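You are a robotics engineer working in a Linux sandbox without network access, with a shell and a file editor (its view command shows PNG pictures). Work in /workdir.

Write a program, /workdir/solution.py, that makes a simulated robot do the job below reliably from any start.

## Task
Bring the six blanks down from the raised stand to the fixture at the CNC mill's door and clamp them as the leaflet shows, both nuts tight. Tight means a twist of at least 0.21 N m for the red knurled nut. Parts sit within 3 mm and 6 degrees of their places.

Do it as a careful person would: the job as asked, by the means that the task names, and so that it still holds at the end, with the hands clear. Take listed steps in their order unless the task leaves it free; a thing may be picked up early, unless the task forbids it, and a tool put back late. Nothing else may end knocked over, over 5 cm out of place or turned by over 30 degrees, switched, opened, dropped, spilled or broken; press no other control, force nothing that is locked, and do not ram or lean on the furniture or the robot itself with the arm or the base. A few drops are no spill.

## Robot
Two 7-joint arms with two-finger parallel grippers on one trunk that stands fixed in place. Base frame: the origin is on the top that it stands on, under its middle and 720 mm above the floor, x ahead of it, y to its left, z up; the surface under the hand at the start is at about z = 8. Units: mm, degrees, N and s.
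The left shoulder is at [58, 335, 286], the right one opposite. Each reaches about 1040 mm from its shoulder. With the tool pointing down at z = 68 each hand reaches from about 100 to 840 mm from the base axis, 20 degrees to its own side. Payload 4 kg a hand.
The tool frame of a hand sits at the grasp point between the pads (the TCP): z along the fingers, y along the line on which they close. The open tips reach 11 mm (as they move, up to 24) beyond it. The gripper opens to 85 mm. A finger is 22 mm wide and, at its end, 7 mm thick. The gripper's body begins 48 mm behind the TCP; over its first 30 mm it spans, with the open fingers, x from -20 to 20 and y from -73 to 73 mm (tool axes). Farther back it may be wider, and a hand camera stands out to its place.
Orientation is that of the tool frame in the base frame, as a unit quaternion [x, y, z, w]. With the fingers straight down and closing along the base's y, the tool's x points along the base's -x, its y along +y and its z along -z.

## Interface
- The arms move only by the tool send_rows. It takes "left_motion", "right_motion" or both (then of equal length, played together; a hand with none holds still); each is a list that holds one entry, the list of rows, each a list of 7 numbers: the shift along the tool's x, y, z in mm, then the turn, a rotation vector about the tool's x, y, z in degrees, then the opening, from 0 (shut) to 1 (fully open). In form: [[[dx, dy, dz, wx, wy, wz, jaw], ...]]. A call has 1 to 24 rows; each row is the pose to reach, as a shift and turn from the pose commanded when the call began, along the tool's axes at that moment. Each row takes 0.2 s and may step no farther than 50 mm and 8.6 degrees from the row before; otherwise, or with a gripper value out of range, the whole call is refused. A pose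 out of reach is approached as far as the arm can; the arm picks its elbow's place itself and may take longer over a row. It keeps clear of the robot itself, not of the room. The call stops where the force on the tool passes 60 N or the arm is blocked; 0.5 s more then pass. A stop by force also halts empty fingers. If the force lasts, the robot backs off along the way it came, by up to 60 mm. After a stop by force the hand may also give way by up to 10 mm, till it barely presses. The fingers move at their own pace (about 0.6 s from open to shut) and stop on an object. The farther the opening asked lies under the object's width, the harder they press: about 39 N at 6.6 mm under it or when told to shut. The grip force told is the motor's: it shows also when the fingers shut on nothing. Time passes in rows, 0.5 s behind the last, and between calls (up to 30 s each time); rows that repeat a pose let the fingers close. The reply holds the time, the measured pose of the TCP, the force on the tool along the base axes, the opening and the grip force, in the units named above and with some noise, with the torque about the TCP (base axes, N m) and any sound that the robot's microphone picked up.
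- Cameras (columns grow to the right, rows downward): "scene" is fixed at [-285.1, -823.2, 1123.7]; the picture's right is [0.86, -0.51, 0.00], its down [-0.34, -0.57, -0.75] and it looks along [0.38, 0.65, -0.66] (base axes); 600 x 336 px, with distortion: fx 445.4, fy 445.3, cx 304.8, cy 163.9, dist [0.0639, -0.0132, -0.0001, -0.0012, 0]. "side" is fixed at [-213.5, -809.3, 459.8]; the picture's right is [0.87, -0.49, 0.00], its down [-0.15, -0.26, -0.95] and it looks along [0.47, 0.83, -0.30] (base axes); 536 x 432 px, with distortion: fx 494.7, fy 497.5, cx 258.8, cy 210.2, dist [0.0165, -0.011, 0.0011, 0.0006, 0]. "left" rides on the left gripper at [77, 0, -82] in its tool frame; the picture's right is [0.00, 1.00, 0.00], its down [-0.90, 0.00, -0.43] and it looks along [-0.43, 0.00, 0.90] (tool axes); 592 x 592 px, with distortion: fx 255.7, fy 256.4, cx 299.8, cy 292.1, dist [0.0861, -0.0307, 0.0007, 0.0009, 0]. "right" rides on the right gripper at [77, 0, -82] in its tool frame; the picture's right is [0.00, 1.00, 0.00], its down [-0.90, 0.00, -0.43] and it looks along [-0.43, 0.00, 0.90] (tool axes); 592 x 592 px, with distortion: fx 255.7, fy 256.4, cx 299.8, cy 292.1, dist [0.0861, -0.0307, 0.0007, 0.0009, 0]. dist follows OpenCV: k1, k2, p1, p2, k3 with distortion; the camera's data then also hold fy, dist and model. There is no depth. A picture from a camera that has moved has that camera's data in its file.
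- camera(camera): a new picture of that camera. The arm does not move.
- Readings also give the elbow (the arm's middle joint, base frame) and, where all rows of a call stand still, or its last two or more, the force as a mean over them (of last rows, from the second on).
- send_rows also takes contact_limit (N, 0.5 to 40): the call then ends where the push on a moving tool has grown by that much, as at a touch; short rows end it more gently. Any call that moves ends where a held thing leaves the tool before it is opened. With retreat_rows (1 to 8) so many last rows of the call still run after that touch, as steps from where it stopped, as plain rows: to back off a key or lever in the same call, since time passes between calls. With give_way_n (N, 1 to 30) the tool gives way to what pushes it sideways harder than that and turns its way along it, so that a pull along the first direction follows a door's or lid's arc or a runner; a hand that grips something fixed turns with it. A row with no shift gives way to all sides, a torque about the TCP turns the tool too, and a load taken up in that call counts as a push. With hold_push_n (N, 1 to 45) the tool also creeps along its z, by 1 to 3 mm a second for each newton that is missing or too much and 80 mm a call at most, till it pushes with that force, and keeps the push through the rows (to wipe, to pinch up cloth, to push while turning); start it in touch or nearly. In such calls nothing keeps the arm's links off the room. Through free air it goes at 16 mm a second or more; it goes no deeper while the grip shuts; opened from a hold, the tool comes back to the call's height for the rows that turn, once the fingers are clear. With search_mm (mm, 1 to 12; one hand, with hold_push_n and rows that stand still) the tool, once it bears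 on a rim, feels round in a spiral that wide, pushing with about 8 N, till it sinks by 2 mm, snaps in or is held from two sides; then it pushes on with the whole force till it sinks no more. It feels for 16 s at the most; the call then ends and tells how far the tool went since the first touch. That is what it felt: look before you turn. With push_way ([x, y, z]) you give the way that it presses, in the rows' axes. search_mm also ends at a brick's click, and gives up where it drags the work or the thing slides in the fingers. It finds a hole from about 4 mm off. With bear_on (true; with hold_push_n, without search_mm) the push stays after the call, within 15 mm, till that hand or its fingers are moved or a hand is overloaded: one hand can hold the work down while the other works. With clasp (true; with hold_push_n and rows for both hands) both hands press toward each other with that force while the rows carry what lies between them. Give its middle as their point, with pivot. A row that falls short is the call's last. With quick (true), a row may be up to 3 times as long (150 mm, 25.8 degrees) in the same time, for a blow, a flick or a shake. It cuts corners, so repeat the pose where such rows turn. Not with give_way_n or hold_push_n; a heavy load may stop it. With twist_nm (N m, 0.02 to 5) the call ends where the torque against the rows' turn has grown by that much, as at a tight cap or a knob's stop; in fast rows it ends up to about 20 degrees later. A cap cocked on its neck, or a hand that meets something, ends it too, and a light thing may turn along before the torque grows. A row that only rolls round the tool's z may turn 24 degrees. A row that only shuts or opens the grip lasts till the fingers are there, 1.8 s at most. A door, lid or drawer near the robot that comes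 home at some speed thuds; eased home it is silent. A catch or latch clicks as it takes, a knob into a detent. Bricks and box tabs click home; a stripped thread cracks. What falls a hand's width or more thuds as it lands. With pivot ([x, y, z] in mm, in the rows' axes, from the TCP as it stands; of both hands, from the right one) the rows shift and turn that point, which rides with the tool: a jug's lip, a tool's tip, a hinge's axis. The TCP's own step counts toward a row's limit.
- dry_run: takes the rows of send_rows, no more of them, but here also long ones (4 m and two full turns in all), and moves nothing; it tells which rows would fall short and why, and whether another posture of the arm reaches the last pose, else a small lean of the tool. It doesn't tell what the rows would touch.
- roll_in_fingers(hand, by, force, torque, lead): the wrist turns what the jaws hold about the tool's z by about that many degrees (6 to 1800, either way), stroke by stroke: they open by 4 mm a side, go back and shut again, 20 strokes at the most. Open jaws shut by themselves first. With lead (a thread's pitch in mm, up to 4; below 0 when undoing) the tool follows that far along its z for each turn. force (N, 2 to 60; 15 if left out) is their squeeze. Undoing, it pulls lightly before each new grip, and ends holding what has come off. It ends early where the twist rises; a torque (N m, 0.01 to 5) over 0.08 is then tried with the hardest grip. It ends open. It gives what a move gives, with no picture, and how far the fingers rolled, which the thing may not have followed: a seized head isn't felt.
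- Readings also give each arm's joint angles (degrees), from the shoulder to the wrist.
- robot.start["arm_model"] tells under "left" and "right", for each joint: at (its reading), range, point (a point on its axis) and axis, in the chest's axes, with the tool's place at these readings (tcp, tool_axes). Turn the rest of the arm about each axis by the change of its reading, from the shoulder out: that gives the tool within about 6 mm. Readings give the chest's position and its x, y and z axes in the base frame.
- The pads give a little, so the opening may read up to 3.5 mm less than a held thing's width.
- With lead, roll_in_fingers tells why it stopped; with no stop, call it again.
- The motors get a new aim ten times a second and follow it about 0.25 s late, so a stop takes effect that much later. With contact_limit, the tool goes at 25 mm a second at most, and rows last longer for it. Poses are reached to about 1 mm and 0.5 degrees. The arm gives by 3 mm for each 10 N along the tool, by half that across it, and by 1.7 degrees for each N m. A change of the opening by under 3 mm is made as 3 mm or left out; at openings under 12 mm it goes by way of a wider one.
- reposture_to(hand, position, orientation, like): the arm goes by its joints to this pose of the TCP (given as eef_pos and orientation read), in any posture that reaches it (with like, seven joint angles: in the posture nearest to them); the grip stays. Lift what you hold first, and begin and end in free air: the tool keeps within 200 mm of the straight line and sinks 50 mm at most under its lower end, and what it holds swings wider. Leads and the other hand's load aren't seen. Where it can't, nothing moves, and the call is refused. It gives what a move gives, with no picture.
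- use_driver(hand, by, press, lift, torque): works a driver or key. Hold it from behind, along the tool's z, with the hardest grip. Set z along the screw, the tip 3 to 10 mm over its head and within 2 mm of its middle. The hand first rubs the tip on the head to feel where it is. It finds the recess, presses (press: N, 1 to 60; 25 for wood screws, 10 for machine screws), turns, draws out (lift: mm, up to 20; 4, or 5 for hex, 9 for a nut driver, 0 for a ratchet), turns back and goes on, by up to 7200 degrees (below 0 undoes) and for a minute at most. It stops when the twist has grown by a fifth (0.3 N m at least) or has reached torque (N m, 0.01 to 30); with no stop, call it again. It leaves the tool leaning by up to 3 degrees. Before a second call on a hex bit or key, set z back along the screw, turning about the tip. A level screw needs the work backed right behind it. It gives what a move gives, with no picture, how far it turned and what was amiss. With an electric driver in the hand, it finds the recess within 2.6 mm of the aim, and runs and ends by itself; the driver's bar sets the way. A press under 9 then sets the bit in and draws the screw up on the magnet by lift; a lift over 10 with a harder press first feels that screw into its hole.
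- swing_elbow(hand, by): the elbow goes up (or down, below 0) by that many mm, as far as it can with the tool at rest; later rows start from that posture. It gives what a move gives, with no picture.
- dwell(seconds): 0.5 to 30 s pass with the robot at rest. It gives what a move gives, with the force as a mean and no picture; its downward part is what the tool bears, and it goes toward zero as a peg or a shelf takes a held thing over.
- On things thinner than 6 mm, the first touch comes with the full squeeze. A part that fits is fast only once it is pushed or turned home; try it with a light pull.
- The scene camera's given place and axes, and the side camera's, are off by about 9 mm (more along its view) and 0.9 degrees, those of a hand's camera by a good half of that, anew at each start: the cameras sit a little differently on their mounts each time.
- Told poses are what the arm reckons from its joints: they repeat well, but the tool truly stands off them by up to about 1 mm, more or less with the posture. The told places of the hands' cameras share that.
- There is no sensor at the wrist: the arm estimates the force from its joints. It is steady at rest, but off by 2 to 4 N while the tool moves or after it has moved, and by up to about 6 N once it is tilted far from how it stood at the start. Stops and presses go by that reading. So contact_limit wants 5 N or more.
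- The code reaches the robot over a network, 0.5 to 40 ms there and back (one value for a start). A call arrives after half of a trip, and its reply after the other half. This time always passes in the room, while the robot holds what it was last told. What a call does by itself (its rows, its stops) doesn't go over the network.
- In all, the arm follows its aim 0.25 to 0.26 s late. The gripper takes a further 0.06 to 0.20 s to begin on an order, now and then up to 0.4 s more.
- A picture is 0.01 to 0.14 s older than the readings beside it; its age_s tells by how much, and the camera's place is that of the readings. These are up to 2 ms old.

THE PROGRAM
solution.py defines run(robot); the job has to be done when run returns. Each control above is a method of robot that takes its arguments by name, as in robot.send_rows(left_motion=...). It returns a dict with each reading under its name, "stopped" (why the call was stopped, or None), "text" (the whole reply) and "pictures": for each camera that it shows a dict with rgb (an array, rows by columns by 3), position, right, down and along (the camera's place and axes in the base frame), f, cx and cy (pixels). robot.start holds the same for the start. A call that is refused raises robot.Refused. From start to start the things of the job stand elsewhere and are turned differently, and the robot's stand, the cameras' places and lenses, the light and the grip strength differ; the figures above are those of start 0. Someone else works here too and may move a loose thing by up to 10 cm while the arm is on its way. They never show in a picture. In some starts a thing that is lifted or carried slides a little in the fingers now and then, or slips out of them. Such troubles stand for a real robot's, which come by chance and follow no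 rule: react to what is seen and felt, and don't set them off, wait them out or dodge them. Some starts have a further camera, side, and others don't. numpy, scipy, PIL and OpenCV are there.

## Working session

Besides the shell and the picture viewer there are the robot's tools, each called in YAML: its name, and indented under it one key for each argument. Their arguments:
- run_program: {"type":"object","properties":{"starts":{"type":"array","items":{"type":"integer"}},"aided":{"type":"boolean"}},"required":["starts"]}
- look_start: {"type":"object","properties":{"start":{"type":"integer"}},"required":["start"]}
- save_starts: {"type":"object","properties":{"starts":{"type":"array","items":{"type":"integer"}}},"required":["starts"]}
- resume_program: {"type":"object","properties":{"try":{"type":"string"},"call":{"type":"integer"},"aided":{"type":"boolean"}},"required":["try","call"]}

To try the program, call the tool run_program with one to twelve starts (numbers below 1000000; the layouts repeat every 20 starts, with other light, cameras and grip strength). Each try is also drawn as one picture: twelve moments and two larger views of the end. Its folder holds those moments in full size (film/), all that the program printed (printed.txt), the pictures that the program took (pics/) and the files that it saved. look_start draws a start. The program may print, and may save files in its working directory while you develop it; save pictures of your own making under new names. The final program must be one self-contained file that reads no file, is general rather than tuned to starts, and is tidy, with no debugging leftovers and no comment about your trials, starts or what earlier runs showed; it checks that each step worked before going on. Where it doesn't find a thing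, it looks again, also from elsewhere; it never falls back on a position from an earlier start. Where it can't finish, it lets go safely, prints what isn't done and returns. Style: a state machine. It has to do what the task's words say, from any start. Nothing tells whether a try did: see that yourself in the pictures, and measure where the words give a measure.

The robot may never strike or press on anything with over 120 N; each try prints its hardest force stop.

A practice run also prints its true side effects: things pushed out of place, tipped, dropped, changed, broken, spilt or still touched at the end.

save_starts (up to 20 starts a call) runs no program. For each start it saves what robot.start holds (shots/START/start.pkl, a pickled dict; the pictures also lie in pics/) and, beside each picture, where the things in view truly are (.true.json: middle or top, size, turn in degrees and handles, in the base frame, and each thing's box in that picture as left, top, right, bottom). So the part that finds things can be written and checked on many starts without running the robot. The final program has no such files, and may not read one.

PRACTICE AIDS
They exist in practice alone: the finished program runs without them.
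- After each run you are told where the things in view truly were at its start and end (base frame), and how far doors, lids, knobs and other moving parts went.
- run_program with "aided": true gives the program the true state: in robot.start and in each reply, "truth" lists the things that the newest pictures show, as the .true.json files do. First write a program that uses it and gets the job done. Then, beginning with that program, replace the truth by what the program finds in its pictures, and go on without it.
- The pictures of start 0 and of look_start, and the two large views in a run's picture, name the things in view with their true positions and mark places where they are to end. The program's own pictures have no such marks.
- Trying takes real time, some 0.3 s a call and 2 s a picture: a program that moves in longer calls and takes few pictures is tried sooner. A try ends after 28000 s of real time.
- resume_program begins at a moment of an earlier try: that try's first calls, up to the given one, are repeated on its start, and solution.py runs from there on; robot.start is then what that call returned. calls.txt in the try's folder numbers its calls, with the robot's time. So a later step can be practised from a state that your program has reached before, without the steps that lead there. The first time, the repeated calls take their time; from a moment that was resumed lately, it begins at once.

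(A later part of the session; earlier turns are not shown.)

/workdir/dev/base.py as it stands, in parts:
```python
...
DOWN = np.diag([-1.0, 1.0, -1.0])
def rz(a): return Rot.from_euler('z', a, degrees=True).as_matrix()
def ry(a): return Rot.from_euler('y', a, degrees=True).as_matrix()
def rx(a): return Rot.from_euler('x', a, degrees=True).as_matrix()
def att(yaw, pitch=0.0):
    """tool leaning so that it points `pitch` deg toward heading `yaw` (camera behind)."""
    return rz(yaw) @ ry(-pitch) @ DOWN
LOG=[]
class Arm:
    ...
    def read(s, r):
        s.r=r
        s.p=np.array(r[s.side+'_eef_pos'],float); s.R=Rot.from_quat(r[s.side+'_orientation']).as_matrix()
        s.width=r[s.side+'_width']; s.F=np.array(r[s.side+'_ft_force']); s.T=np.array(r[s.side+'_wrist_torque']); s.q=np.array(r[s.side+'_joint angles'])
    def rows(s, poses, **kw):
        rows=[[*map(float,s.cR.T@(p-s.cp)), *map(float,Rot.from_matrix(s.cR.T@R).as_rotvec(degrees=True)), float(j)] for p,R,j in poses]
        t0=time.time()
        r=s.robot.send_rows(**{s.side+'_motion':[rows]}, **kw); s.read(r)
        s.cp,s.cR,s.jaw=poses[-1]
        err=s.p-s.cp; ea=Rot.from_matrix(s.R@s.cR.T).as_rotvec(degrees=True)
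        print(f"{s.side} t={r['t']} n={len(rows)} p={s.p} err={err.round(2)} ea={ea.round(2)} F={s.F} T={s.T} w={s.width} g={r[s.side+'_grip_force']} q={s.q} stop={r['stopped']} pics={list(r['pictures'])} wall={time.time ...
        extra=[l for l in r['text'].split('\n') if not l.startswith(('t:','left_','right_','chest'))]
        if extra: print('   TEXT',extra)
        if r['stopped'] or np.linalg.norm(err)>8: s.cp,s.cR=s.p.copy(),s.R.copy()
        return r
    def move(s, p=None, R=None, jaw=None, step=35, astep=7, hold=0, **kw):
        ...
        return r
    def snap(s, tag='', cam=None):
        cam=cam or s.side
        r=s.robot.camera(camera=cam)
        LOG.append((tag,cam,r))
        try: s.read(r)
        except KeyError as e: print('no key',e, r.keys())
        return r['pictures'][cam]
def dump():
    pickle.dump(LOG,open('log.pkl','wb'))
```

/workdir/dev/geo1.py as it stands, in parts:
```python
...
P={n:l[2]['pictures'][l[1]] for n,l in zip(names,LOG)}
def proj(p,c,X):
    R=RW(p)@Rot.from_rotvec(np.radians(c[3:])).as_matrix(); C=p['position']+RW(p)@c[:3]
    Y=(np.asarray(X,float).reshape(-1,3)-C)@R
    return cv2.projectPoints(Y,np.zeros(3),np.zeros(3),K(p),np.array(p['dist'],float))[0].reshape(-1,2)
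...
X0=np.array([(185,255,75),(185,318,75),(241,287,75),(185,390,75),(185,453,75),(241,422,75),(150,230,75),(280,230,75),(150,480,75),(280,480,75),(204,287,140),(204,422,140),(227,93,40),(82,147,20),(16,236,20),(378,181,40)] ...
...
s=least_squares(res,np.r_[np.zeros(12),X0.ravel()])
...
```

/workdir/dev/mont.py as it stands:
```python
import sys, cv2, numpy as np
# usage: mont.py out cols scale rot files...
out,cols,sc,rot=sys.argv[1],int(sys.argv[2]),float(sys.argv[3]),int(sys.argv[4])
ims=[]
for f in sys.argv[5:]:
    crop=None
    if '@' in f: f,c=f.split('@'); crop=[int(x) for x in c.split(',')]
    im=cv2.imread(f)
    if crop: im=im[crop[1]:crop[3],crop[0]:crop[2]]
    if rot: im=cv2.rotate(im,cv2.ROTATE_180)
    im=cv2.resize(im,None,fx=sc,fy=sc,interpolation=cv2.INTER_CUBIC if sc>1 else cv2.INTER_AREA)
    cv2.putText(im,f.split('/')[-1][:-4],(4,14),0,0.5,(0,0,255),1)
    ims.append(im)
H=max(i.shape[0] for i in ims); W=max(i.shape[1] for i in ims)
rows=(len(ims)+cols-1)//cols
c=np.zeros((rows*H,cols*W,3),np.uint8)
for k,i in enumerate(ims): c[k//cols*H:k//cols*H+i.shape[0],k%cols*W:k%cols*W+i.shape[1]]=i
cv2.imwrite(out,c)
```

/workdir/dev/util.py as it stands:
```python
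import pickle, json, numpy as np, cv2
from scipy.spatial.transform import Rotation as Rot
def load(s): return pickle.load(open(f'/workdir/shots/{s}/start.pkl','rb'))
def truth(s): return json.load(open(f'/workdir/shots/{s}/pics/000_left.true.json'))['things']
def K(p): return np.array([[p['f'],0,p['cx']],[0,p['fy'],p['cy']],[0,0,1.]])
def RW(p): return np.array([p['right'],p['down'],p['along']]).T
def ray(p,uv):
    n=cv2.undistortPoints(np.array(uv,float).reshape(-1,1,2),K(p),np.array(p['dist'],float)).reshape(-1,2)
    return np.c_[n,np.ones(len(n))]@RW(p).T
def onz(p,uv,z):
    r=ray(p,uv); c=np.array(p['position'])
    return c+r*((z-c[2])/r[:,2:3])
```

View /workdir/v/a.png

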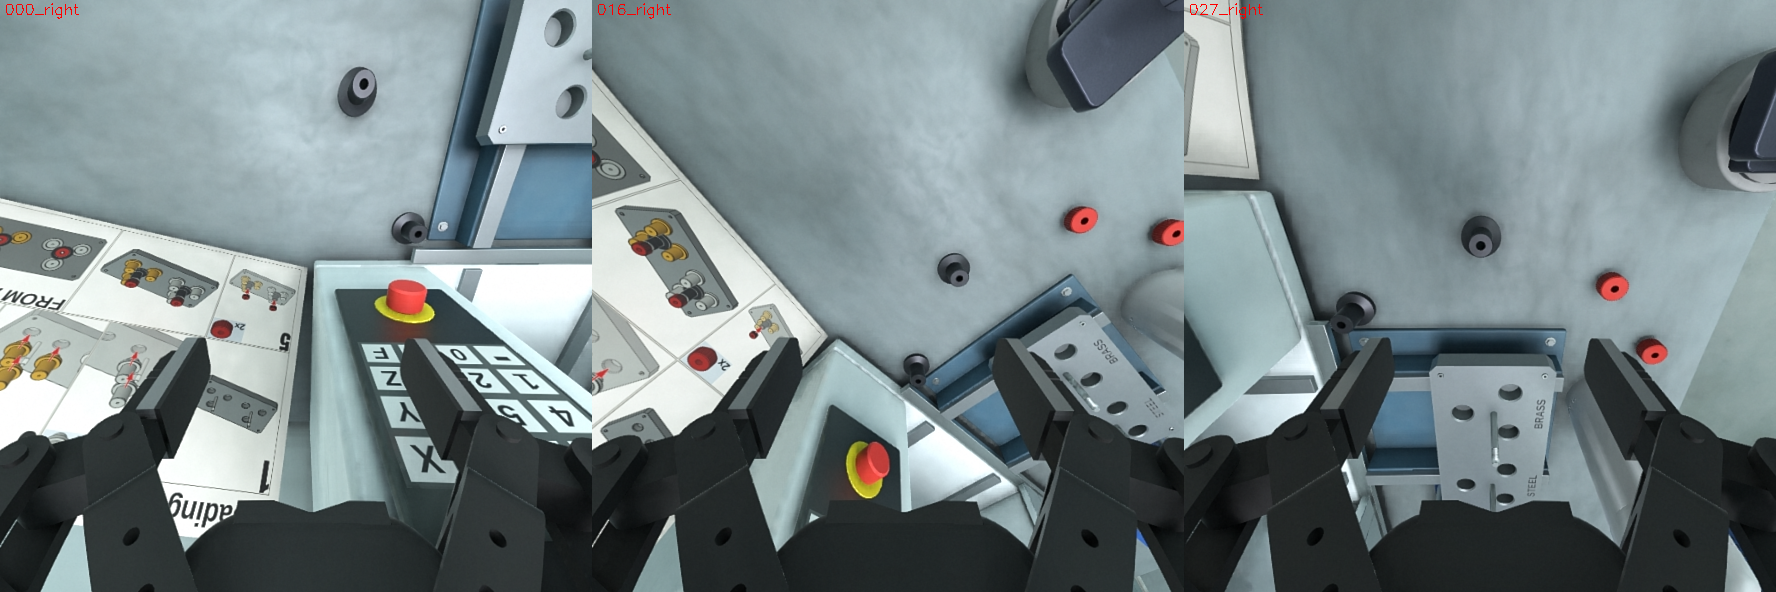

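View /workdir/v/b.png

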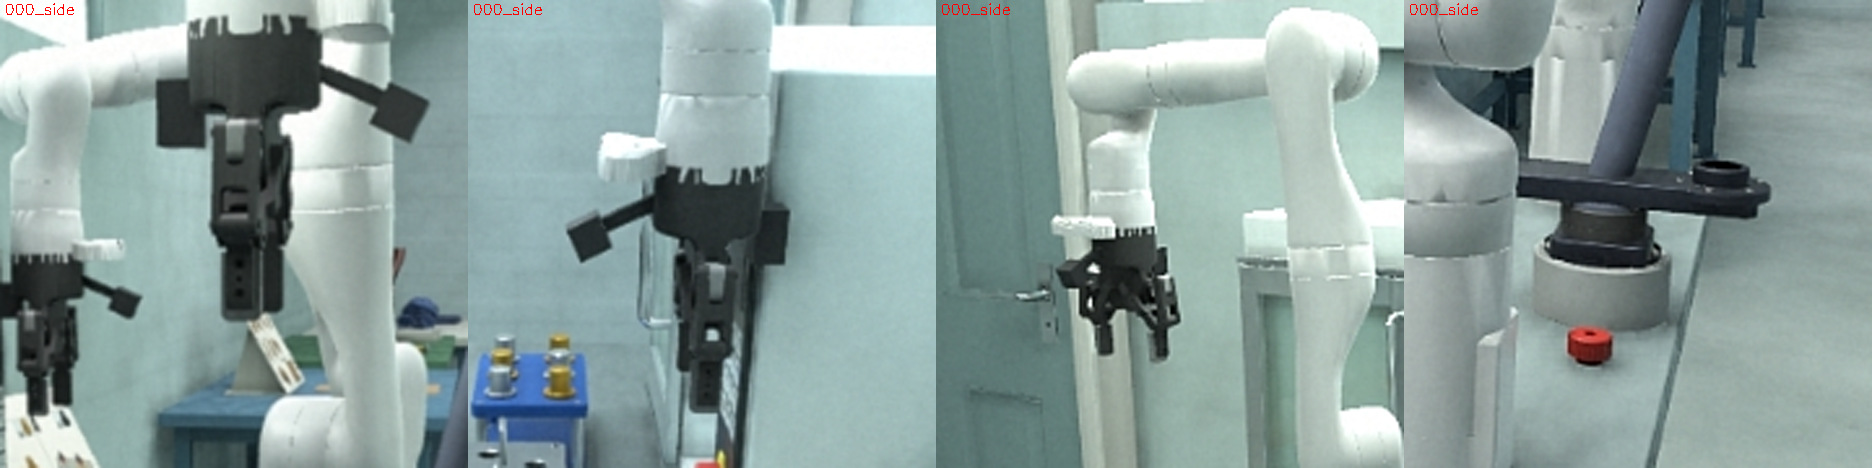

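```bash
cd /workdir/dev && cat > geo2.py <<'EOF'
from geo1 import *
np.set_printoptions(suppress=True,precision=1)
d=load(6); P[0]=d['pictures']['right']; P[100]=d['pictures']['left']
c={'r':s.x[:6],'l':s.x[6:12]}
def cc(n): return np.zeros(6) if n in(24,43) else c['l' if n>33 else 'r']
def tri(name,o,z=None,x=None,y=None,X0=(300,200,50)):
    def r(X):
        out=[(proj(P[n],cc(n),X)[0]-uv) for n,uv in o.items()]
        if z is not None: out.append([X[2]-z])
        if x is not None: out.append([X[0]-x])
        if y is not None: out.append([X[1]-y])
        return np.concatenate(out)
    q=least_squares(r,X0); print(name,q.x,np.abs(q.fun).max().round(1))
if __name__=='__main__':
  tri('estop face',{0:(406,285),16:(286,464)})
  tri('mill corner low',{0:(314,261),16:(243,340),27:(88,191)})
  tri('panel corner',{0:(335,289),16:(243,405)})
  tri('panel corner2',{0:(443,289),16:(299,446),27:(66,392),19:(54,231)})
  tri('rail end',{0:(412,251),16:(309,388),27:(139,321),19:(148,222),21:(73,122)})
  tri('base corner near',{16:(480,275),27:(381,329),19:(380,240),21:(410,162)})
  tri('base corner far',{0:(428,238),19:(170,240),21:(115,161)})
  tri('base corner near +y',{40:(212,215),42:(174,94)})
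  tri('base corner far +y',{40:(456,212),42:(528,88)})
  tri('runner end',{19:(377,280),21:(408,213)})
  tri('runner end2',{19:(375,294),21:(405,236)})
  tri('bracket corner',{16:(492,112),27:(462,150)})
  tri('leaflet corner',{0:(306,267),16:(235,338),27:(74,178)})
  tri('pole foot',{27:(428,120)},z=20)
  tri('plate corner',{21:(229,167)},z=67.5);tri('plate corner',{21:(397,167)},z=67.5);tri('plate corner',{21:(223,178)},z=67.5);tri('plate corner',{21:(403,178)},z=67.5)
  tri('plate corner',{42:(200,122)},z=67.5);tri('plate corner',{42:(387,121)},z=67.5)
  tri('stand',{37:(184,108)},z=100);tri('stand',{37:(177,122)},z=100);tri('stand',{37:(418,120)},z=100);tri('stand',{40:(240,215)},z=100)
  tri('stand screw',{37:(197.5,129.5),35:(244,207)});tri('stand screw',{37:(397,127.5),35:(356,205.5)});tri('stand screw',{40:(247.5,203.5),42:(205,12.5)});tri('stand screw',{40:(403.5,201.5),42:(490,9)})
  tri('mill top',{24:(0,64)},x=420);tri('mill top',{24:(188,76)},x=420);tri('door top',{24:(22,115)},x=400);tri('door top',{24:(125,110)},x=400);tri('handle',{24:(142,135)},x=371);tri('handle',{24:(143,226)},x=371)
  P[200]=d['pictures']['side']
  cc=lambda n:np.zeros(6)
  for nm,uv in dict(tip=(240,320),box=(157,82),box2=(157,146),cam=(429,105),cam2=(408,143),cam3=(394,85),body=(188,40),body2=(322,40)).items():
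    tri(nm,{200:(190+uv[0]/2.6,uv[1]/2.6)},y=680 if nm!='tip' else 727)
  for nm,uv in dict(pole=(358,218),pole2=(412,0),br=(336,232),br2=(392,228),foot=(369,250)).items(): tri(nm,{200:uv},y=0)
  tri('table edge',{200:(366,400)},z=0)
EOF
python3 geo2.py
```

```text
estop face [384.7 113.6 186.4] 0.3
mill corner low [423.4  49.9  13.5] 2.5
panel corner [411.7  67.1 133.2] 1.7
panel corner2 [414.5 178.2 124.1] 15.8
rail end [406.7 184.8  24. ] 4.9
base corner near [120.5 212.1   3.6] 1.4
base corner far [392.2 211.3   7.2] 1.0
base corner near +y [121.5 486.3   6.4] 0.7
base corner far +y [395.7 487.1   2.7] 0.6
runner end [128.  252.5  41.1] 0.1
runner end2 [127.2 272.6  40.7] 0.5
bracket corner [ 25.5  36.5 -35.2] 31.6
leaflet corner [432.7  38.9  11.7] 1.8
pole foot [118.9  -5.7  20. ] 0.0
plate corner [275.5 215.5  67.5] 0.0
plate corner [152.7 216.5  67.5] 0.0
plate corner [280.9 222.7  67.5] 0.0
plate corner [147.1 223.8  67.5] 0.0
plate corner [156.9 482.6  67.5] 0.0
plate corner [275.1 482.9  67.5] 0.0
stand [175.1 727.6 100. ] 0.0
stand [169.6 721.1 100. ] 0.0
stand [309.1 721.4 100. ] 0.0
stand [174.5 518.4 100. ] 0.0
stand screw [182.3 717.3 104.4] 0.4
stand screw [297.8 718.  100.6] 0.4
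stand screw [181.8 528.  103.2] 0.3
stand screw [297.5 528.4 102.4] 0.3
mill top [420.  860.4 493.7] 0.0
mill top [420.   91.4 500. ] 0.0
door top [400.  851.7 429.3] 0.0
door top [400.  527.5 427.2] 0.0
handle [371.  521.8 381.7] 0.0
handle [371.  533.4 212.1] 0.0
tip [ 74.2 727.  416.1] 0.0
box [130.3 680.  545.5] 0.0
box2 [130.4 680.  510.7] 0.0
cam [-21.7 680.  530.4] 0.0
cam2 [-10.9 680.  510.6] 0.0
cam3 [ -2.4 680.  541.3] 0.0
body [112.5 680.  567.6] 0.0
body2 [ 37.5 680.  565.7] 0.0
pole [-13.5   0.  133.8] 0.0
pole2 [-125.7   -0.   679. ] 0.0
br [43.6 -0.  93.1] 0.0
br2 [-102.6    0.   110.8] 0.0
foot [-45.2   0.   48.2] 0.0
table edge [-55.8 712.2  -0. ] 0.0
```

```bash
cd /workdir/dev && python3 - <<'EOF'
s=open('base.py').read()
s=s.replace('''def att(yaw, pitch=0.0):
    """tool leaning so that it points `pitch` deg toward heading `yaw` (camera behind)."""
    return rz(yaw) @ ry(-pitch) @ DOWN''','''np.set_printoptions(suppress=True,linewidth=200)
def att(yaw, lean=0.0):
    return rz(yaw) @ ry(lean) @ DOWN''')
s=s.replace("""        try: s.read(r)
        except KeyError as e: print('no key',e, r.keys())
""","")
s=s.replace("LOG.append((tag,cam,r))","LOG.append((tag,cam,r,{k:v for k,v in s.r.items() if k!='pictures'}))")
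s=s.replace(" pics={list(r['pictures'])} wall={time.time()-t0:.1f}","").replace("'chest'))","'chest','left joints','right joints'))")
s=s.replace("    def snap(","""    def go(s,g,yaw,lean,gz=12,**kw):
        R=att(yaw,lean); return s.move(np.array(g,float)-R[:,2]*gz,R,**kw)
    def snap(""")
s+='''
def tr(name):
    for t in LOG[-1][2].get('truth',[]):
        if name in t['name']: print('      TRUTH',t['name'],t['centre'],t['yaw'],t['tilt'])
'''
open('base.py','w').write(s)
EOF
cat > ex2.py <<'EOF'
def run(robot):
    L,R=Arm(robot,'left'),Arm(robot,'right')
    T=robot.start['truth']
    steel=[np.array(t['centre']) for t in T if 'steel' in t['name']]; brass=[np.array(t['centre']) for t in T if 'brass' in t['name']]
    off=steel[0][1]-593
    F=np.array([213,249+off])
    pk=lambda s:[F+[0,s*65.5]+36*np.array([np.cos(a),np.sin(a)]) for a in np.radians([-120,0,120])]
    try:
        R.move([250,R.p[1],R.p[2]]); R.go([240,-30,300],0,0)
        L.go([240,520+off,330],0,0,hold=1); L.snap('cal')
        L.go([220,480+off,250],-90,-15,hold=1); L.snap('cal')
        L.go([240,440+off,230],-170,0,hold=1); L.snap('cal')
        L.go([220,380+off,200],110,20,hold=1); L.snap('cal')
        L.go([220,290+off,190],55,25,hold=1); L.snap('cal')
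        for i,(b,p) in enumerate(zip(steel+brass,pk(1)+pk(-1))):
            t=25
            L.go([b[0],b[1],185],100,t,jaw=46/85,hold=1); L.snap('pre')
            L.go([b[0],b[1],123.5],100,t,step=15)
            if i==0: L.snap('at')
            L.move(jaw=0,hold=1); 
            if i<2: L.snap('grip'); tr('blank')
            L.go([b[0],b[1],182],100,t,step=15)
            # choose heading
            best=None
            for psi in range(-20,110,5):
                w=p+322*np.sin(np.radians(t))*np.array([np.cos(np.radians(psi)),np.sin(np.radians(psi))])
                if np.linalg.norm(w-[60,330])>250: best=psi
            print('psi',best,p)
            L.go([p[0],p[1],182],best,t,hold=1); L.snap('carry')
            L.go([p[0],p[1],110],best,t,step=20,hold=1); L.snap('over'); tr('blank')
            if i==0:
                for dx in (3,2,1.3):
                    L.go([p[0],p[1]+dx,108],best,t)
                    L.go([p[0],p[1]+dx,88],best,t,step=3,contact_limit=8); L.snap('in'); tr('steel')
                    L.go([p[0],p[1],110],best,t)
            L.go([p[0],p[1],88],best,t,step=3,contact_limit=8); L.snap('in'); tr('blank')
            L.move(jaw=38/85,hold=1)
            L.go([p[0],p[1],182],best,t,step=20,hold=1); L.snap('placed'); tr('blank')
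        L.go([200,650,300],100,0)
    finally: dump()
EOF
cat base.py ex2.py > ../solution.py
```

```text
(no output)
```

run_program:
  starts: [16]
  aided: true

```text
start 16: the program ran to its end; ended at 126 s after 112 calls; force stops 0; side effects: none; picture: runs/004_start16/film.png
truly, at the start (base frame, mm): steel flange blank middle [204.0, 693.0, 111.0], turned -90.0 degrees; steel flange blank middle [204.0, 557.0, 111.0], turned -90.0 degrees; steel flange blank middle [276.0, 625.0, 111.0], turned -90.0 degrees; brass flange blank middle [204.0, 625.0, 111.0], turned -90.0 degrees; brass flange blank middle [276.0, 693.0, 111.0], turned -90.0 degrees; brass flange blank middle [276.0, 557.0, 111.0], turned -90.0 degrees; bell clamp middle [242.0, 162.0, 20.0], turned -55.0 degrees; bell clamp middle [317.0, 83.0, 20.0], turned -135.0 degrees; red knurled nut middle [167.0, 166.0, 10.0], turned -153.0 degrees; red knurled nut middle [232.0, -25.0, 10.0], turned 71.0 degrees; bench mill door middle [408.0, 648.0, 229.0], slid to 305.0 (shut 0.0, open 305.0); leaflet middle [509.0, -185.0, 133.0], turned -103.0 degrees
truly, at the end (base frame, mm): steel flange blank middle [195.0, 385.0, 78.0], turned -114.0 degrees; steel flange blank middle [248.0, 416.0, 78.0], turned -85.0 degrees; steel flange blank middle [195.0, 447.0, 78.0], turned -85.0 degrees; brass flange blank middle [195.0, 253.0, 78.0], turned -160.0 degrees; brass flange blank middle [249.0, 284.0, 78.0], turned -125.0 degrees; brass flange blank middle [195.0, 315.0, 78.0], turned -155.0 degrees; bell clamp middle [242.0, 162.0, 20.0], turned -55.0 degrees; bell clamp middle [317.0, 83.0, 20.0], turned -135.0 degrees; red knurled nut middle [167.0, 166.0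, 10.0], turned -153.0 degrees; red knurled nut middle [232.0, -25.0, 10.0], turned 71.0 degrees; bench mill door middle [408.0, 648.0, 229.0], slid to 305.0 (shut 0.0, open 305.0); leaflet middle [509.0, -185.0, 133.0], turned -103.0 degrees
truly, parts that move: bench mill door slides from 0 (shut) to 305 (open) mm: 305 at the start, 305 to 305 on the way, 305 at the end
0.7 -3.1] T=[-0.27  0.19 -0.14] w=25.5 g=20.6 q=[-40.2   7.  -27.5 131.1  -7.1  65.8 161.3] stop=None
left t=117.5 n=5 p=[200.4 317.3 120.8] err=[ 1.25 -0.29 -0.08] ea=[-0.11 -0.32  0.11] F=[-0.9 -1.  -3.1] T=[-0.21 -0.03 -0.02] w=25.5 g=20.6 q=[-36.2  19.5 -26.4 137.8  -3.   47.1 156.8] stop=None
      TRUTH steel flange blank [195.0, 385.0, 78.0] -114.0 0
      TRUTH steel flange blank [248.0, 416.0, 78.0] -85.0 0
      TRUTH steel flange blank [195.0, 447.0, 78.0] -85.0 0
      TRUTH brass flange blank [195.0, 253.0, 78.0] -160.0 0
      TRUTH brass flange blank [249.0, 284.0, 78.0] -125.0 0
      TRUTH brass flange blank [197.0, 315.0, 98.0] -155.0 1
left t=120.0 n=8 p=[199.  318.1 100.5] err=[-0.15  0.51  1.62] ea=[-0.23  0.14  0.22] F=[-0.3  0.3 -2.8] T=[-0.29  0.02  0.14] w=25.5 g=20.8 q=[-34.7  23.8 -25.2 139.1  -1.2  42.1 155.3] stop=stopped in row 8 (left hand): the force on the tool changed by as much as was asked; the commanded pose now lies on the row's line, as far along as the tool got
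   TEXT ["stopped in row 8 (left hand): the force on the tool changed by as much as was asked; the commanded pose now lies on the row's line, as far along as the tool got"]
      TRUTH steel flange blank [195.0, 385.0, 78.0] -114.0 0
      TRUTH steel flange blank [248.0, 416.0, 78.0] -85.0 0
      TRUTH steel flange blank [195.0, 447.0, 78.0] -85.0 0
      TRUTH brass flange blank [195.0, 253.0, 78.0] -160.0 0
      TRUTH brass flange blank [249.0, 284.0, 78.0] -125.0 0
      TRUTH brass flange blank [195.0, 315.0, 78.0] -155.0 0
left t=121.2 n=2 p=[200.1 318.6 100.2] err=[ 1.1  0.5 -0.3] ea=[ 0.12 -0.1  -0.16] F=[-0.8  3.3 -0.4] T=[-0.18  0.04 -0.02] w=37.5 g=0.1 q=[-34.7  23.9 -25.2 139.   -1.1  42.1 155.2] stop=None
left t=122.9 n=6 p=[199.5 316.8 192.4] err=[ 0.35 -0.79 -0.48] ea=[ 0.09 -0.16 -0.43] F=[ 0.7 -0.4  0.1] T=[-0.17 -0.01 -0.23] w=38.4 g=0.0 q=[-40.1   7.1 -28.4 131.   -6.8  65.7 160.6] stop=None
      TRUTH steel flange blank [195.0, 385.0, 78.0] -114.0 0
      TRUTH steel flange blank [248.0, 416.0, 78.0] -85.0 0
      TRUTH steel flange blank [195.0, 447.0, 78.0] -85.0 0
      TRUTH brass flange blank [195.0, 253.0, 78.0] -160.0 0
      TRUTH brass flange blank [249.0, 284.0, 78.0] -125.0 0
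      TRUTH brass flange blank [195.0, 315.0, 78.0] -155.0 0
left t=125.8 n=11 p=[200.7 649.8 311.3] err=[ 0.7 -0.2 -0.7] ea=[-0.22 -0.26 -0.34] F=[ 0.6  0.5 -0.1] T=[-0.36 -0.01  0.06] w=38.4 g=0.1 q=[-64.9   6.4   2.1  99.   -0.6  74.8 147.5] stop=None
```

```bash
cd /workdir/runs/004_start16; grep -v "TEXT \[.stopped" printed.txt | grep -v " 111.0\]" | sed 's/stop=stopped.*/STOP/; s/stop=None//' | cut -c1-220 | head -48; ls pics | grep png | tr '\n' ' '
```

```text
right t=1.5 n=4 p=[250.   11.9 316. ] err=[0.  0.  0.5] ea=[-0.   -0.11  0.11] F=[-0.2 -0.6  0.5] T=[ 0.3  -0.07  0.04] w=85.1 g=0.0 q=[ 57.2  11.7  -4.5  91.6   1.   76.5 118.2] 
right t=2.4 n=2 p=[239.8 -30.4 312.2] err=[-0.2 -0.4  0.2] ea=[ 0.23 -0.11 -0.  ] F=[-1.1  0.2  1. ] T=[ 0.04 -0.08 -0.05] w=85.1 g=0.0 q=[ 54.9   6.3  -4.4  99.    0.5  74.5 120.7] 
left t=4.6 n=8 p=[239.4 619.7 341.4] err=[-0.6 -0.3 -0.6] ea=[-0.11  0.    0.11] F=[ 0.7 -1.2  0.4] T=[ 0.07 -0.03 -0.03] w=85.1 g=0.0 q=[ -39.1    4.    21.1   96.3   -1.5   80.1 -119.6] 
left t=7.9 n=14 p=[220.1 582.8 261.1] err=[ 0.1  -0.31 -0.49] ea=[-0.02  0.09  0.07] F=[-1.1  0.7  0. ] T=[-0.26 -0.13  0.15] w=85.1 g=0.0 q=[-50.   11.9  17.5 104.5  -9.3  78.4 -19.4] 
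left t=11.1 n=13 p=[240.1 539.7 241.9] err=[ 0.1 -0.3 -0.1] ea=[0.32 0.26 0.1 ] F=[ 0.5 -0.4 -0.1] T=[-0.14  0.13  0.06] w=85.1 g=0.0 q=[-43.3   0.2   6.  119.4   0.3  60.4  39. ] 
left t=14.2 n=13 p=[219.  483.5 210.8] err=[ 0.4  -0.36 -0.48] ea=[-0.03  0.06  0.09] F=[-1.2 -0.1  0.1] T=[-0.23 -0.19  0.04] w=85.1 g=0.0 q=[-51.2   5.4  14.4 125.  -16.7  65.4 144.6] 
left t=16.6 n=9 p=[223.1 393.5 200.7] err=[ 0.19 -0.65 -0.18] ea=[ 0.04 -0.13 -0.12] F=[-0.9  1.  -1.5] T=[-0.37 -0.01  0.14] w=85.1 g=0.1 q=[-40.3   9.5  -4.9 124.9  -8.   69.4 164.7] 
left t=19.2 n=10 p=[202.9 697.6 195.7] err=[-0.22 -0.39 -0.18] ea=[-0.34  0.15  0.18] F=[-1.1  0.4  0.4] T=[-0.26 -0.1   0.02] w=46.5 g=0.0 q=[-68.6  34.8  13.   85.4 -15.3  85.1 165.3] 
left t=20.8 n=5 p=[203.1 697.9 133.9] err=[-0.02 -0.09 -0.48] ea=[-0.29  0.22  0.09] F=[-0.4  0.1  0.2] T=[-0.2  -0.12  0.12] w=46.5 g=0.0 q=[-71.8  39.5   7.6  89.5 -14.   75.8 165. ] 
left t=22.1 n=2 p=[203.2 697.3 134.4] err=[ 0.08 -0.69  0.02] ea=[0.23 0.1  0.12] F=[ 0.  -0.1  0.9] T=[-0.2   0.21 -0.08] w=25.5 g=20.6 q=[-71.7  39.    7.6  90.  -14.   75.2 165. ] 
left t=23.5 n=4 p=[203.9 697.7 192.7] err=[ 0.78 -0.29 -0.18] ea=[-0.11  0.21  0.01] F=[-1.   0.1 -2.6] T=[-0.31 -0.04 -0.03] w=25.5 g=20.5 q=[-71.8  34.7   7.5  85.6 -13.   83.8 162.9] 
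psi 75 [195.         383.32308546]
left t=26.0 n=10 p=[196.6 388.1 192.4] err=[ 0.29 -0.12 -0.48] ea=[-0.04  0.03  0.1 ] F=[-0.7 -0.5 -2.2] T=[-0.16  0.06  0.17] w=25.5 g=21.0 q=[-54.    5.5  -7.  132.  -11.9  65.3 159.1] 
left t=27.6 n=5 p=[195.7 388.  121.2] err=[-0.61 -0.22  0.32] ea=[0.05 0.1  0.08] F=[-0.7  0.  -1.9] T=[-0.24 -0.04  0.17] w=25.5 g=20.9 q=[-53.4  17.2  -7.1 138.8 -13.2  47.  162.1] 
      TRUTH steel flange blank [195.0, 383.0, 98.0] -115.0 0
left t=28.3 n=1 p=[196.5 390.9 118.4] err=[ 0.19 -0.32 -0.48] ea=[-0.12  0.14  0.15] F=[ 0.1 -1.4 -3.5] T=[-0.24  0.02  0.09] w=25.5 g=20.5 q=[-53.7  18.   -6.9 138.5 -13.1  46.7 162.5] 
left t=30.5 n=7 p=[196.2 390.1 101.5] err=[-0.11 -1.12  2.62] ea=[-0.34  0.25  0.14] F=[-1.  -0.7 -2.6] T=[-0.14 -0.22  0.13] w=25.5 g=20.5 q=[-53.7  21.5  -7.2 139.6 -13.5  42.4 163.2] STOP
      TRUTH steel flange blank [195.0, 385.0, 78.0] -115.0 0
left t=31.2 n=1 p=[196.1 389.1 121. ] err=[-0.21  0.88  0.12] ea=[ 0.34 -0.28  0.07] F=[-1.   0.7 -3.3] T=[-0.4   0.11  0.05] w=25.5 g=20.6 q=[-53.9  17.   -7.4 138.9 -13.1  46.8 162.3] 
left t=32.0 n=1 p=[196.  391.3 119.1] err=[-0.31  1.08  0.22] ea=[ 0.26 -0.31  0.25] F=[-0.9  0.2 -3.2] T=[-0.33 -0.1   0.1 ] w=25.5 g=20.6 q=[-54.1  17.5  -7.2 138.8 -13.   46.5 162.6] 
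left t=34.1 n=7 p=[196.  390.2 101.4] err=[-0.31 -0.02  2.52] ea=[ 0.1  -0.15  0.13] F=[-1.5 -3.  -2.1] T=[-0.27 -0.17  0.16] w=25.5 g=20.8 q=[-57.3  21.4 -11.4 140.  -12.   41.6 161.4] STOP
      TRUTH steel flange blank [195.0, 385.0, 78.0] -115.0 0
left t=34.9 n=1 p=[196.6 388.9 120.7] err=[ 0.29  0.68 -0.18] ea=[ 0.58 -0.16 -0.39] F=[ 0.1 -0.5 -2.4] T=[-0.15  0.14  0.1 ] w=25.5 g=20.8 q=[-56.8  17.2 -11.7 138.8 -11.5  46.4 159.9] 
left t=35.6 n=1 p=[196.8 390.5 118.6] err=[ 0.49  0.98 -0.28] ea=[ 0.35 -0.05 -0.4 ] F=[-0.3 -1.1 -2.4] T=[-0.07 -0.01  0.11] w=25.5 g=20.4 q=[-57.   17.9 -11.6 138.7 -11.4  46.  160.2] 
left t=37.8 n=7 p=[196.3 389.7 101.7] err=[-0.01  0.18  2.82] ea=[ 0.22  0.13 -0.43] F=[-1.  -0.6 -2.5] T=[-0.24 -0.05  0.16] w=25.5 g=21.1 q=[-55.5  21.2 -10.1 139.8 -12.1  41.8 161.3] STOP
      TRUTH steel flange blank [195.0, 385.0, 78.0] -115.0 0
left t=38.5 n=1 p=[196.6 389.2 120.5] err=[ 0.29  0.98 -0.38] ea=[ 0.17 -0.24  0.14] F=[-1.3  0.1 -3.1] T=[-0.31 -0.21  0.18] w=25.5 g=20.6 q=[-56.4  17.4 -10.3 138.7 -12.3  46.6 161.1] 
left t=40.3 n=8 p=[196.1 389.2 110.6] err=[-0.21  0.98 11.72] ea=[-0.06 -0.13  0.13] F=[ 0.8 -1.1 -2.7] T=[-0.17  0.23  0.03] w=25.5 g=20.7 q=[-56.3  19.5 -10.3 139.4 -12.4  44.1 161.4] STOP
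      TRUTH steel flange blank [195.0, 385.0, 87.0] -115.0 0
left t=42.0 n=2 p=[197.3 388.9 110.5] err=[ 1.2 -0.3 -0.1] ea=[0. 0. 0.] F=[ 0.  -0.6 -0.5] T=[-0.14  0.16 -0.08] w=38.4 g=0.0 q=[-56.2  19.6 -10.4 139.3 -12.4  44.1 161.2] 
left t=43.8 n=6 p=[196.8 388.1 193.1] err=[ 0.49 -0.12  0.22] ea=[ 0.1  -0.15  0.13] F=[-0.6 -0.9 -0.7] T=[-0.19 -0.1  -0.08] w=38.4 g=0.1 q=[-57.2   5.5 -10.3 131.9 -11.8  65.3 158.7] 
      TRUTH steel flange blank [195.0, 385.0, 78.0] -114.0 0
left t=45.5 n=6 p=[203.1 562.2 195.7] err=[-0.02  0.21 -0.18] ea=[ 0.11 -0.26  0.03] F=[-0.5  0.2 -0.1] T=[-0.16  0.02  0.03] w=46.5 g=0.0 q=[-70.1  19.6   2.3 111.3 -12.9  71.9 159. ] 
left t=47.1 n=5 p=[203.4 561.6 133.8] err=[ 0.28 -0.39 -0.58] ea=[ 0.11 -0.3  -0.13] F=[-0.9  0.5  0.6] T=[-0.26  0.02  0.12] w=46.5 g=0.1 q=[-70.5  26.2   1.7 115.9 -14.1  60.8 161.7] 
left t=48.4 n=2 p=[203.3 561.5 134. ] err=[ 0.18 -0.49 -0.38] ea=[ 0.27 -0.28 -0.13] F=[-1.   0.1  0.8] T=[-0.25  0.02  0.14] w=25.5 g=21.0 q=[-70.4  26.2   1.8 116.  -14.1  60.8 161.7] 
      TRUTH steel flange blank [195.0, 385.0, 78.0] -114.0 0
left t=49.8 n=4 p=[203.4 561.2 193.5] err=[ 0.28 -0.79  0.62] ea=[ 0.27 -0.28 -0.13] F=[-0.5  0.6 -3.1] T=[-0.3  -0.09 -0.12] w=25.5 g=21.3 q=[-70.3  19.7   1.9 111.6 -12.8  71.3 158.9] 
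psi 105 [249.  414.5]
left t=51.5 n=6 p=[248.6 419.1 193.2] err=[ 0.91 -0.3   0.32] ea=[ 0.07 -0.25 -0.04] F=[-0.8 -0.6 -3.3] T=[-0.2  -0.16  0.11] w=25.5 g=20.7 q=[-59.    7.   -4.6 130.  -21.4  61.1 142.8] 
left t=53.1 n=5 p=[248.  419.1 120.5] err=[ 0.31 -0.3  -0.38] ea=[ 0.07 -0.25 -0.04] F=[-0.8  0.  -3.3] T=[-0.22 -0.15  0.01] w=25.5 g=20.5 q=[-59.2  18.3  -5.4 136.6 -25.7  44.2 150.5] 
      TRUTH steel flange blank [195.0, 385.0, 78.0] -114.0 0
      TRUTH steel flange blank [249.0, 415.0, 97.0] -84.0 0
left t=54.9 n=8 p=[247.8 419.7 109.9] err=[ 0.11  0.3  11.02] ea=[ 0.21 -0.04  0.08] F=[-2.3  2.1 -2.2] T=[-0.1  -0.08 -0.01] w=25.5 g=20.7 q=[-59.3  20.2  -5.7 137.3 -26.5  41.6 151.6] STOP
      TRUTH steel flange blank [195.0, 385.0, 78.0] -114.0 0
      TRUTH steel flange blank [249.0, 416.0, 87.0] -84.0 0
left t=56.3 n=2 p=[250.1 419.  110. ] err=[ 2.3 -0.7  0.1] ea=[ 0.02 -0.01 -0.09] F=[ 2.4  0.6 -0.7] T=[-0.17 -0.19 -0.04] w=37.5 g=0.0 q=[-58.9  20.3  -5.9 137.2 -26.7  41.4 151.3] 
left t=58.0 n=6 p=[248.3 418.6 193.4] err=[ 0.61 -0.8   0.52] ea=[-0.19 -0.19  0.02] F=[-1.7  0.5  0.1] T=[-0.24 -0.12 -0.08] w=38.4 g=0.1 q=[-58.8   7.1  -4.4 130.  -21.5  61.3 142.8] 
      TRUTH steel flange blank [195.0, 385.0, 78.0] -114.0 0
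000_left.png 000_right.png 000_scene.png 000_side.png 004_left.png 007_left.png 009_left.png 012_left.png 014_left.png 016_left.png 019_left.png 021_left.png 025_left.png 027_left.png 030_left.png 035_left.png 040_left.png 043_left.png 047_left.png 049_left.png 052_left.png 056_left.png 058_left.png 061_left.png 064_left.png 067_left.png 073_left.png 075_left.png 077_left.png 081_left.png 083_left.png 090_left.png 092_left.png 094_left.png 098_left.png 101_left.png 107_left.png 109_left.png 111_left.png 115_left.png 117_left.png 123_left.png 125_left.png 128_left.png 131_left.png 
```

```bash
cd /workdir && P=runs/004_start16/pics; python3 dev/mont.py v/a.png 4 0.8 0 $P/004_left.png $P/007_left.png $P/009_left.png $P/012_left.png $P/014_left.png $P/016_left.png $P/021_left.png $P/025_left.png $P/027_left.png $P/047_left.png $P/115_left.png $P/131_left.png; cd dev; python3 -c "
from util import *
np.set_printoptions(suppress=True,precision=2)
for tag,cam,r,rd in pickle.load(open('../runs/004_start16/log.pkl','rb'))[:16]:
    p=r['pictures'][cam]; R=Rot.from_quat(rd[cam+'_orientation']).as_matrix()
    M=np.array([[0,1,0],[-.9026,0,-.4305],[-.4305,0,.9026]]).T
    print(tag,R.T@(p['position']-rd[cam+'_eef_pos']),Rot.from_matrix(R.T@RW(p)@M.T).as_rotvec(degrees=True),p['age_s'],r['taken'],rd[cam+'_orientation'])
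"
```

```text
cal [ 76.7    0.39 -81.9 ] [-0.07 -0.01  0.07] 0.033  [-0.001, 1.0, -0.001, 0.0]
cal [ 77.05   0.22 -82.49] [-0.02  0.08 -0.01] 0.043  [0.701, 0.702, -0.093, 0.092]
cal [ 77.08  -0.86 -81.96] [-0.05  0.04 -0.04] 0.053  [0.996, 0.088, -0.002, -0.003]
cal [ 76.93  -0.43 -82.14] [ 0.05 -0.02 -0.02] 0.053  [0.807, -0.564, 0.142, 0.1]
cal [ 76.61   0.05 -81.97] [ 0.04  0.03 -0.07] 0.028  [-0.45, 0.867, -0.1, -0.191]
pre [ 77.06  -0.74 -82.37] [-0.04 -0.11  0.02] 0.026  [0.749, -0.626, 0.167, 0.142]
at [ 76.51  -0.14 -82.22] [ 0.02 -0.01  0.01] 0.033  [0.748, -0.626, 0.166, 0.142]
grip [ 76.71  -0.42 -82.46] [-0.05  0.01  0.01] 0.039  [0.749, -0.627, 0.164, 0.138]
carry [ 76.76  -0.07 -82.46] [-0.04 -0.06 -0.01] 0.037  [-0.595, 0.774, -0.132, -0.172]
over [ 76.55  -0.46 -82.16] [ 0.05 -0.03 -0.03] 0.044  [-0.595, 0.774, -0.131, -0.172]
in [ 76.73  -0.26 -82.35] [-0.04 -0.09  0.01] 0.04  [-0.595, 0.773, -0.133, -0.175]
in [ 76.97   0.29 -82.59] [ 0.06 -0.01  0.06] 0.041  [-0.595, 0.774, -0.132, -0.17]
in [ 76.73  -0.32 -82.29] [ 0.02 -0.05  0.  ] 0.025  [-0.592, 0.777, -0.129, -0.172]
in [ 76.66  -0.66 -82.3 ] [-0.03 -0.07 -0.05] 0.05  [-0.595, 0.774, -0.133, -0.171]
placed [ 76.56   0.02 -82.12] [-0.02  0.04 -0.05] 0.047  [-0.595, 0.774, -0.132, -0.17]
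pre [ 77.15  -0.16 -82.24] [ 0.   -0.13  0.05] 0.021  [0.748, -0.628, 0.167, 0.137]
```

View /workdir/v/a.png

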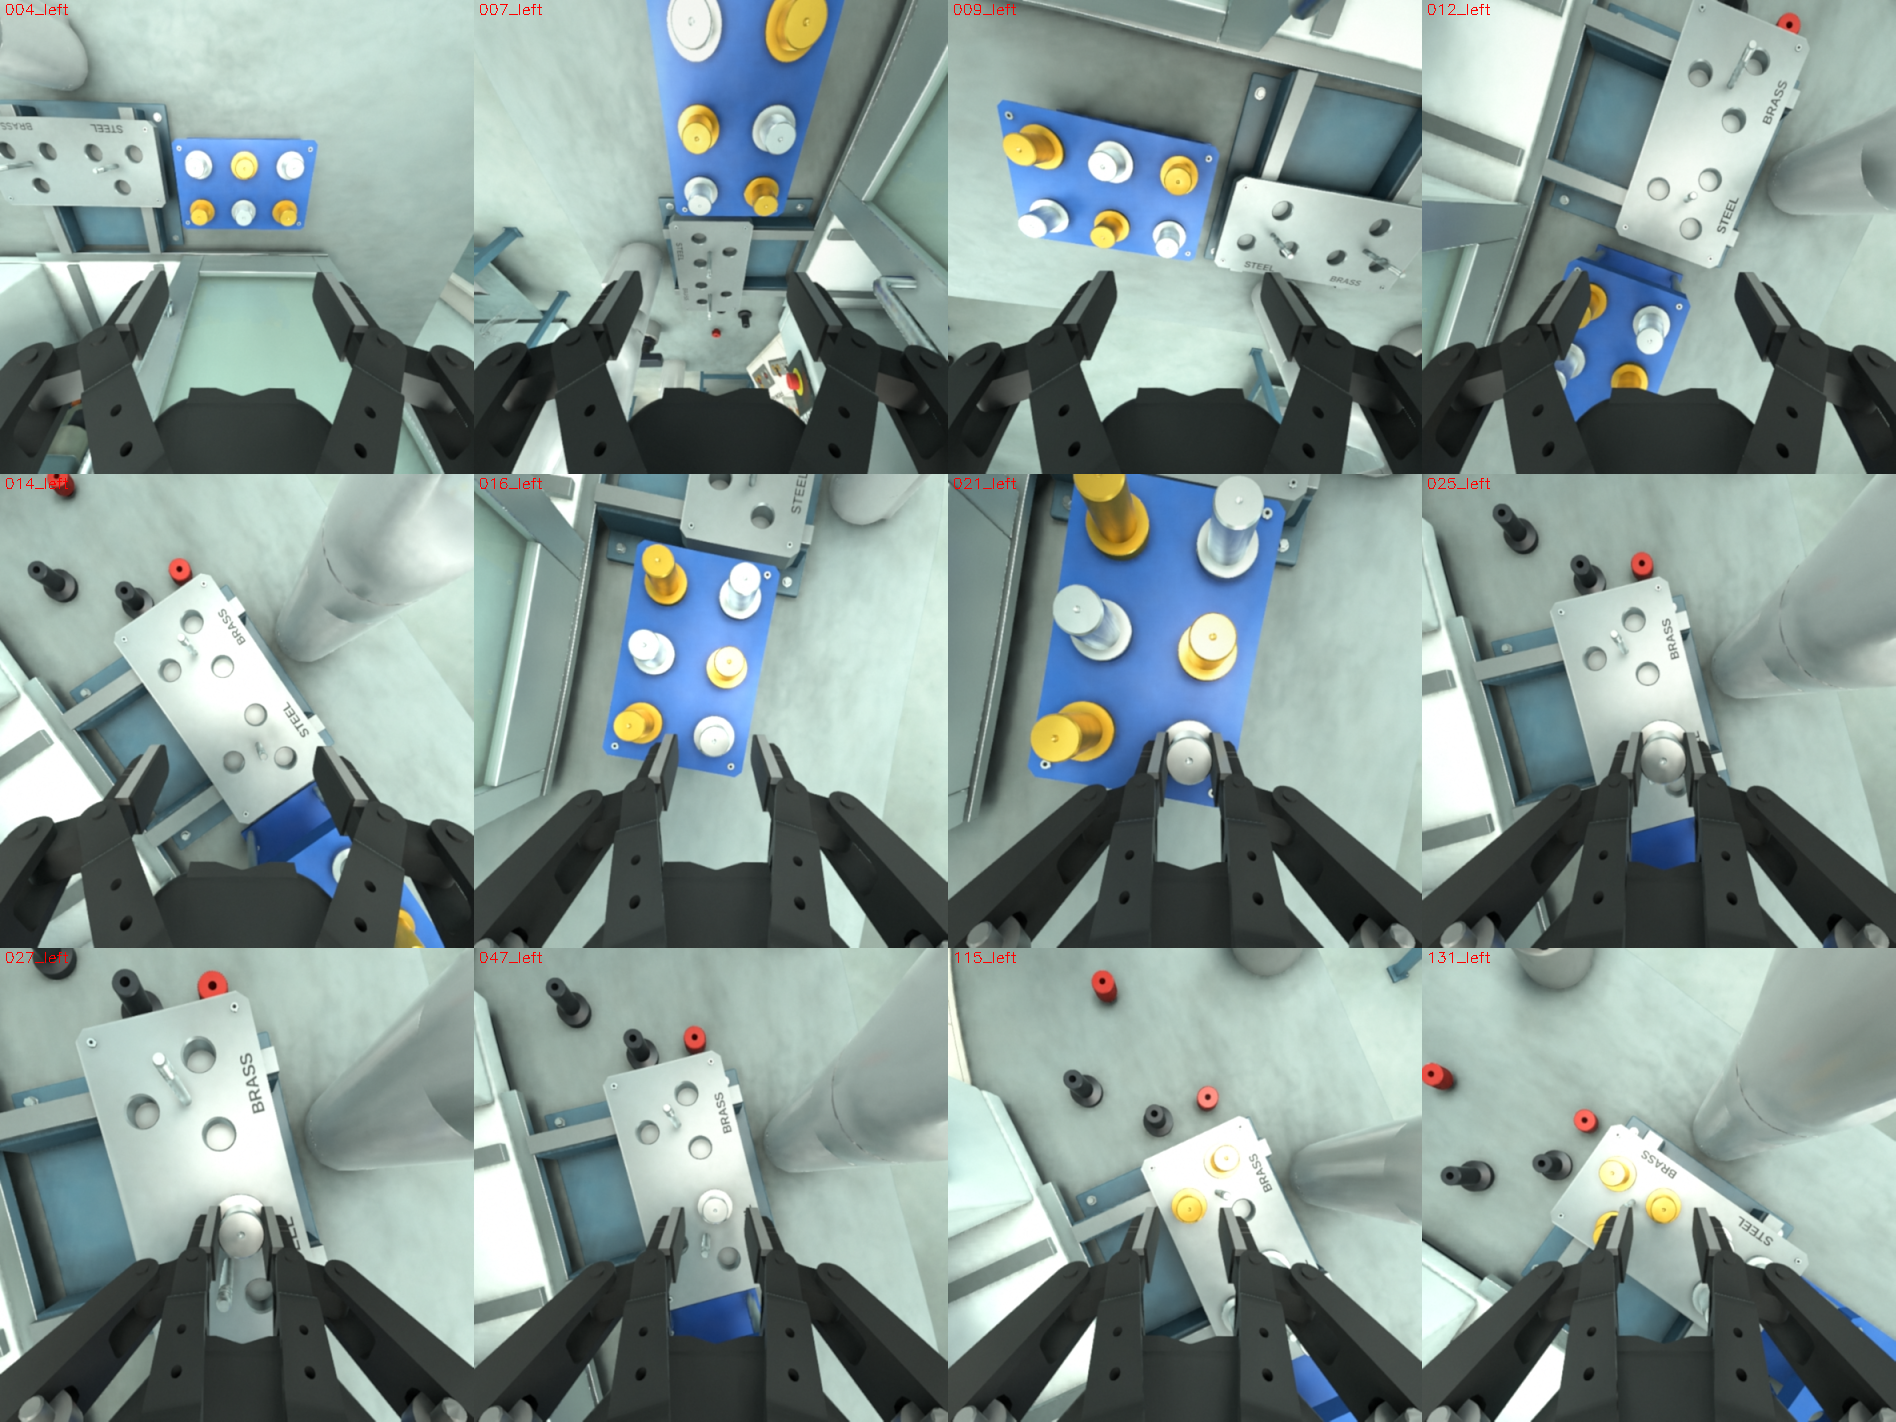

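```bash
cd /workdir/dev && tail -2 ../runs/004_start16/calls.txt && cat > ex3.py <<'EOF'
def run(robot):
    L,R=Arm(robot,'left'),Arm(robot,'right')
    studs=[np.array([213,416.]),np.array([213,284.])]
    try:
        R.go([230,150,280],0,0,hold=1); R.snap('cal')
        R.go([240,200,230],-50,10,hold=1); R.snap('cal')
        R.go([220,290,200],-95,25,hold=1); R.snap('cal')
        for c,p in zip([(242,162),(317,83)],studs):
            t=20; psi=-90
            R.go([*c,170],psi,t,jaw=50/85,hold=1); R.snap('pre')
            R.go([*c,85],psi,t,hold=1); R.snap('pre')
            R.go([*c,36],psi,t,step=15,gz=16)
            R.move(jaw=0,hold=1); R.snap('grip'); tr('clamp')
            R.go([*c,175],psi,t,gz=16)
            R.go([*p,175],psi,t,gz=16); 
            R.go([*p,163],psi,t,gz=16,hold=1); R.snap('over'); tr('clamp')
            R.go([*p,104],psi,t,gz=16,step=4,contact_limit=12); R.snap('in'); tr('clamp')
            R.move(jaw=28/85,hold=1)
            R.go([*p,175],psi,t,gz=16,hold=1); R.snap('placed'); tr('clamp')
        c=(167,166); p=studs[1]; t=0; psi=-90
        R.go([*c,170],psi,t,jaw=50/85,hold=1)
        R.go([*c,70],psi,t,hold=1); R.snap('pre')
        R.go([*c,13],psi,t,step=15,gz=16)
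        R.move(jaw=0,hold=1); R.snap('grip'); tr('nut')
        R.go([*c,160],psi,t,gz=16)
        R.go([*p,160],psi,t,gz=16); 
        R.go([*p,142],psi,t,gz=16,hold=1); R.snap('over'); tr('nut')
        R.go([*p,120],psi,t,gz=16,step=2,contact_limit=8); R.snap('in'); tr('nut')
        for k in range(8):
            r=robot.roll_in_fingers(hand='right',by=360,force=20,torque=0.35,lead=1.25)
            R.read(r); print(r['t'],R.p,R.F,R.T,R.width,R.q,[l for l in r['text'].split('\n') if not l.startswith(('t:','left_','right_','chest'))])
            R.snap('roll'); tr('nut')
            if 'twist' in r['text'] or r['stopped']: break
    finally: dump()
EOF
cat base.py ex3.py > ../solution.py
```

```text
111 122.9 s camera
112 125.8 s send_rows
```

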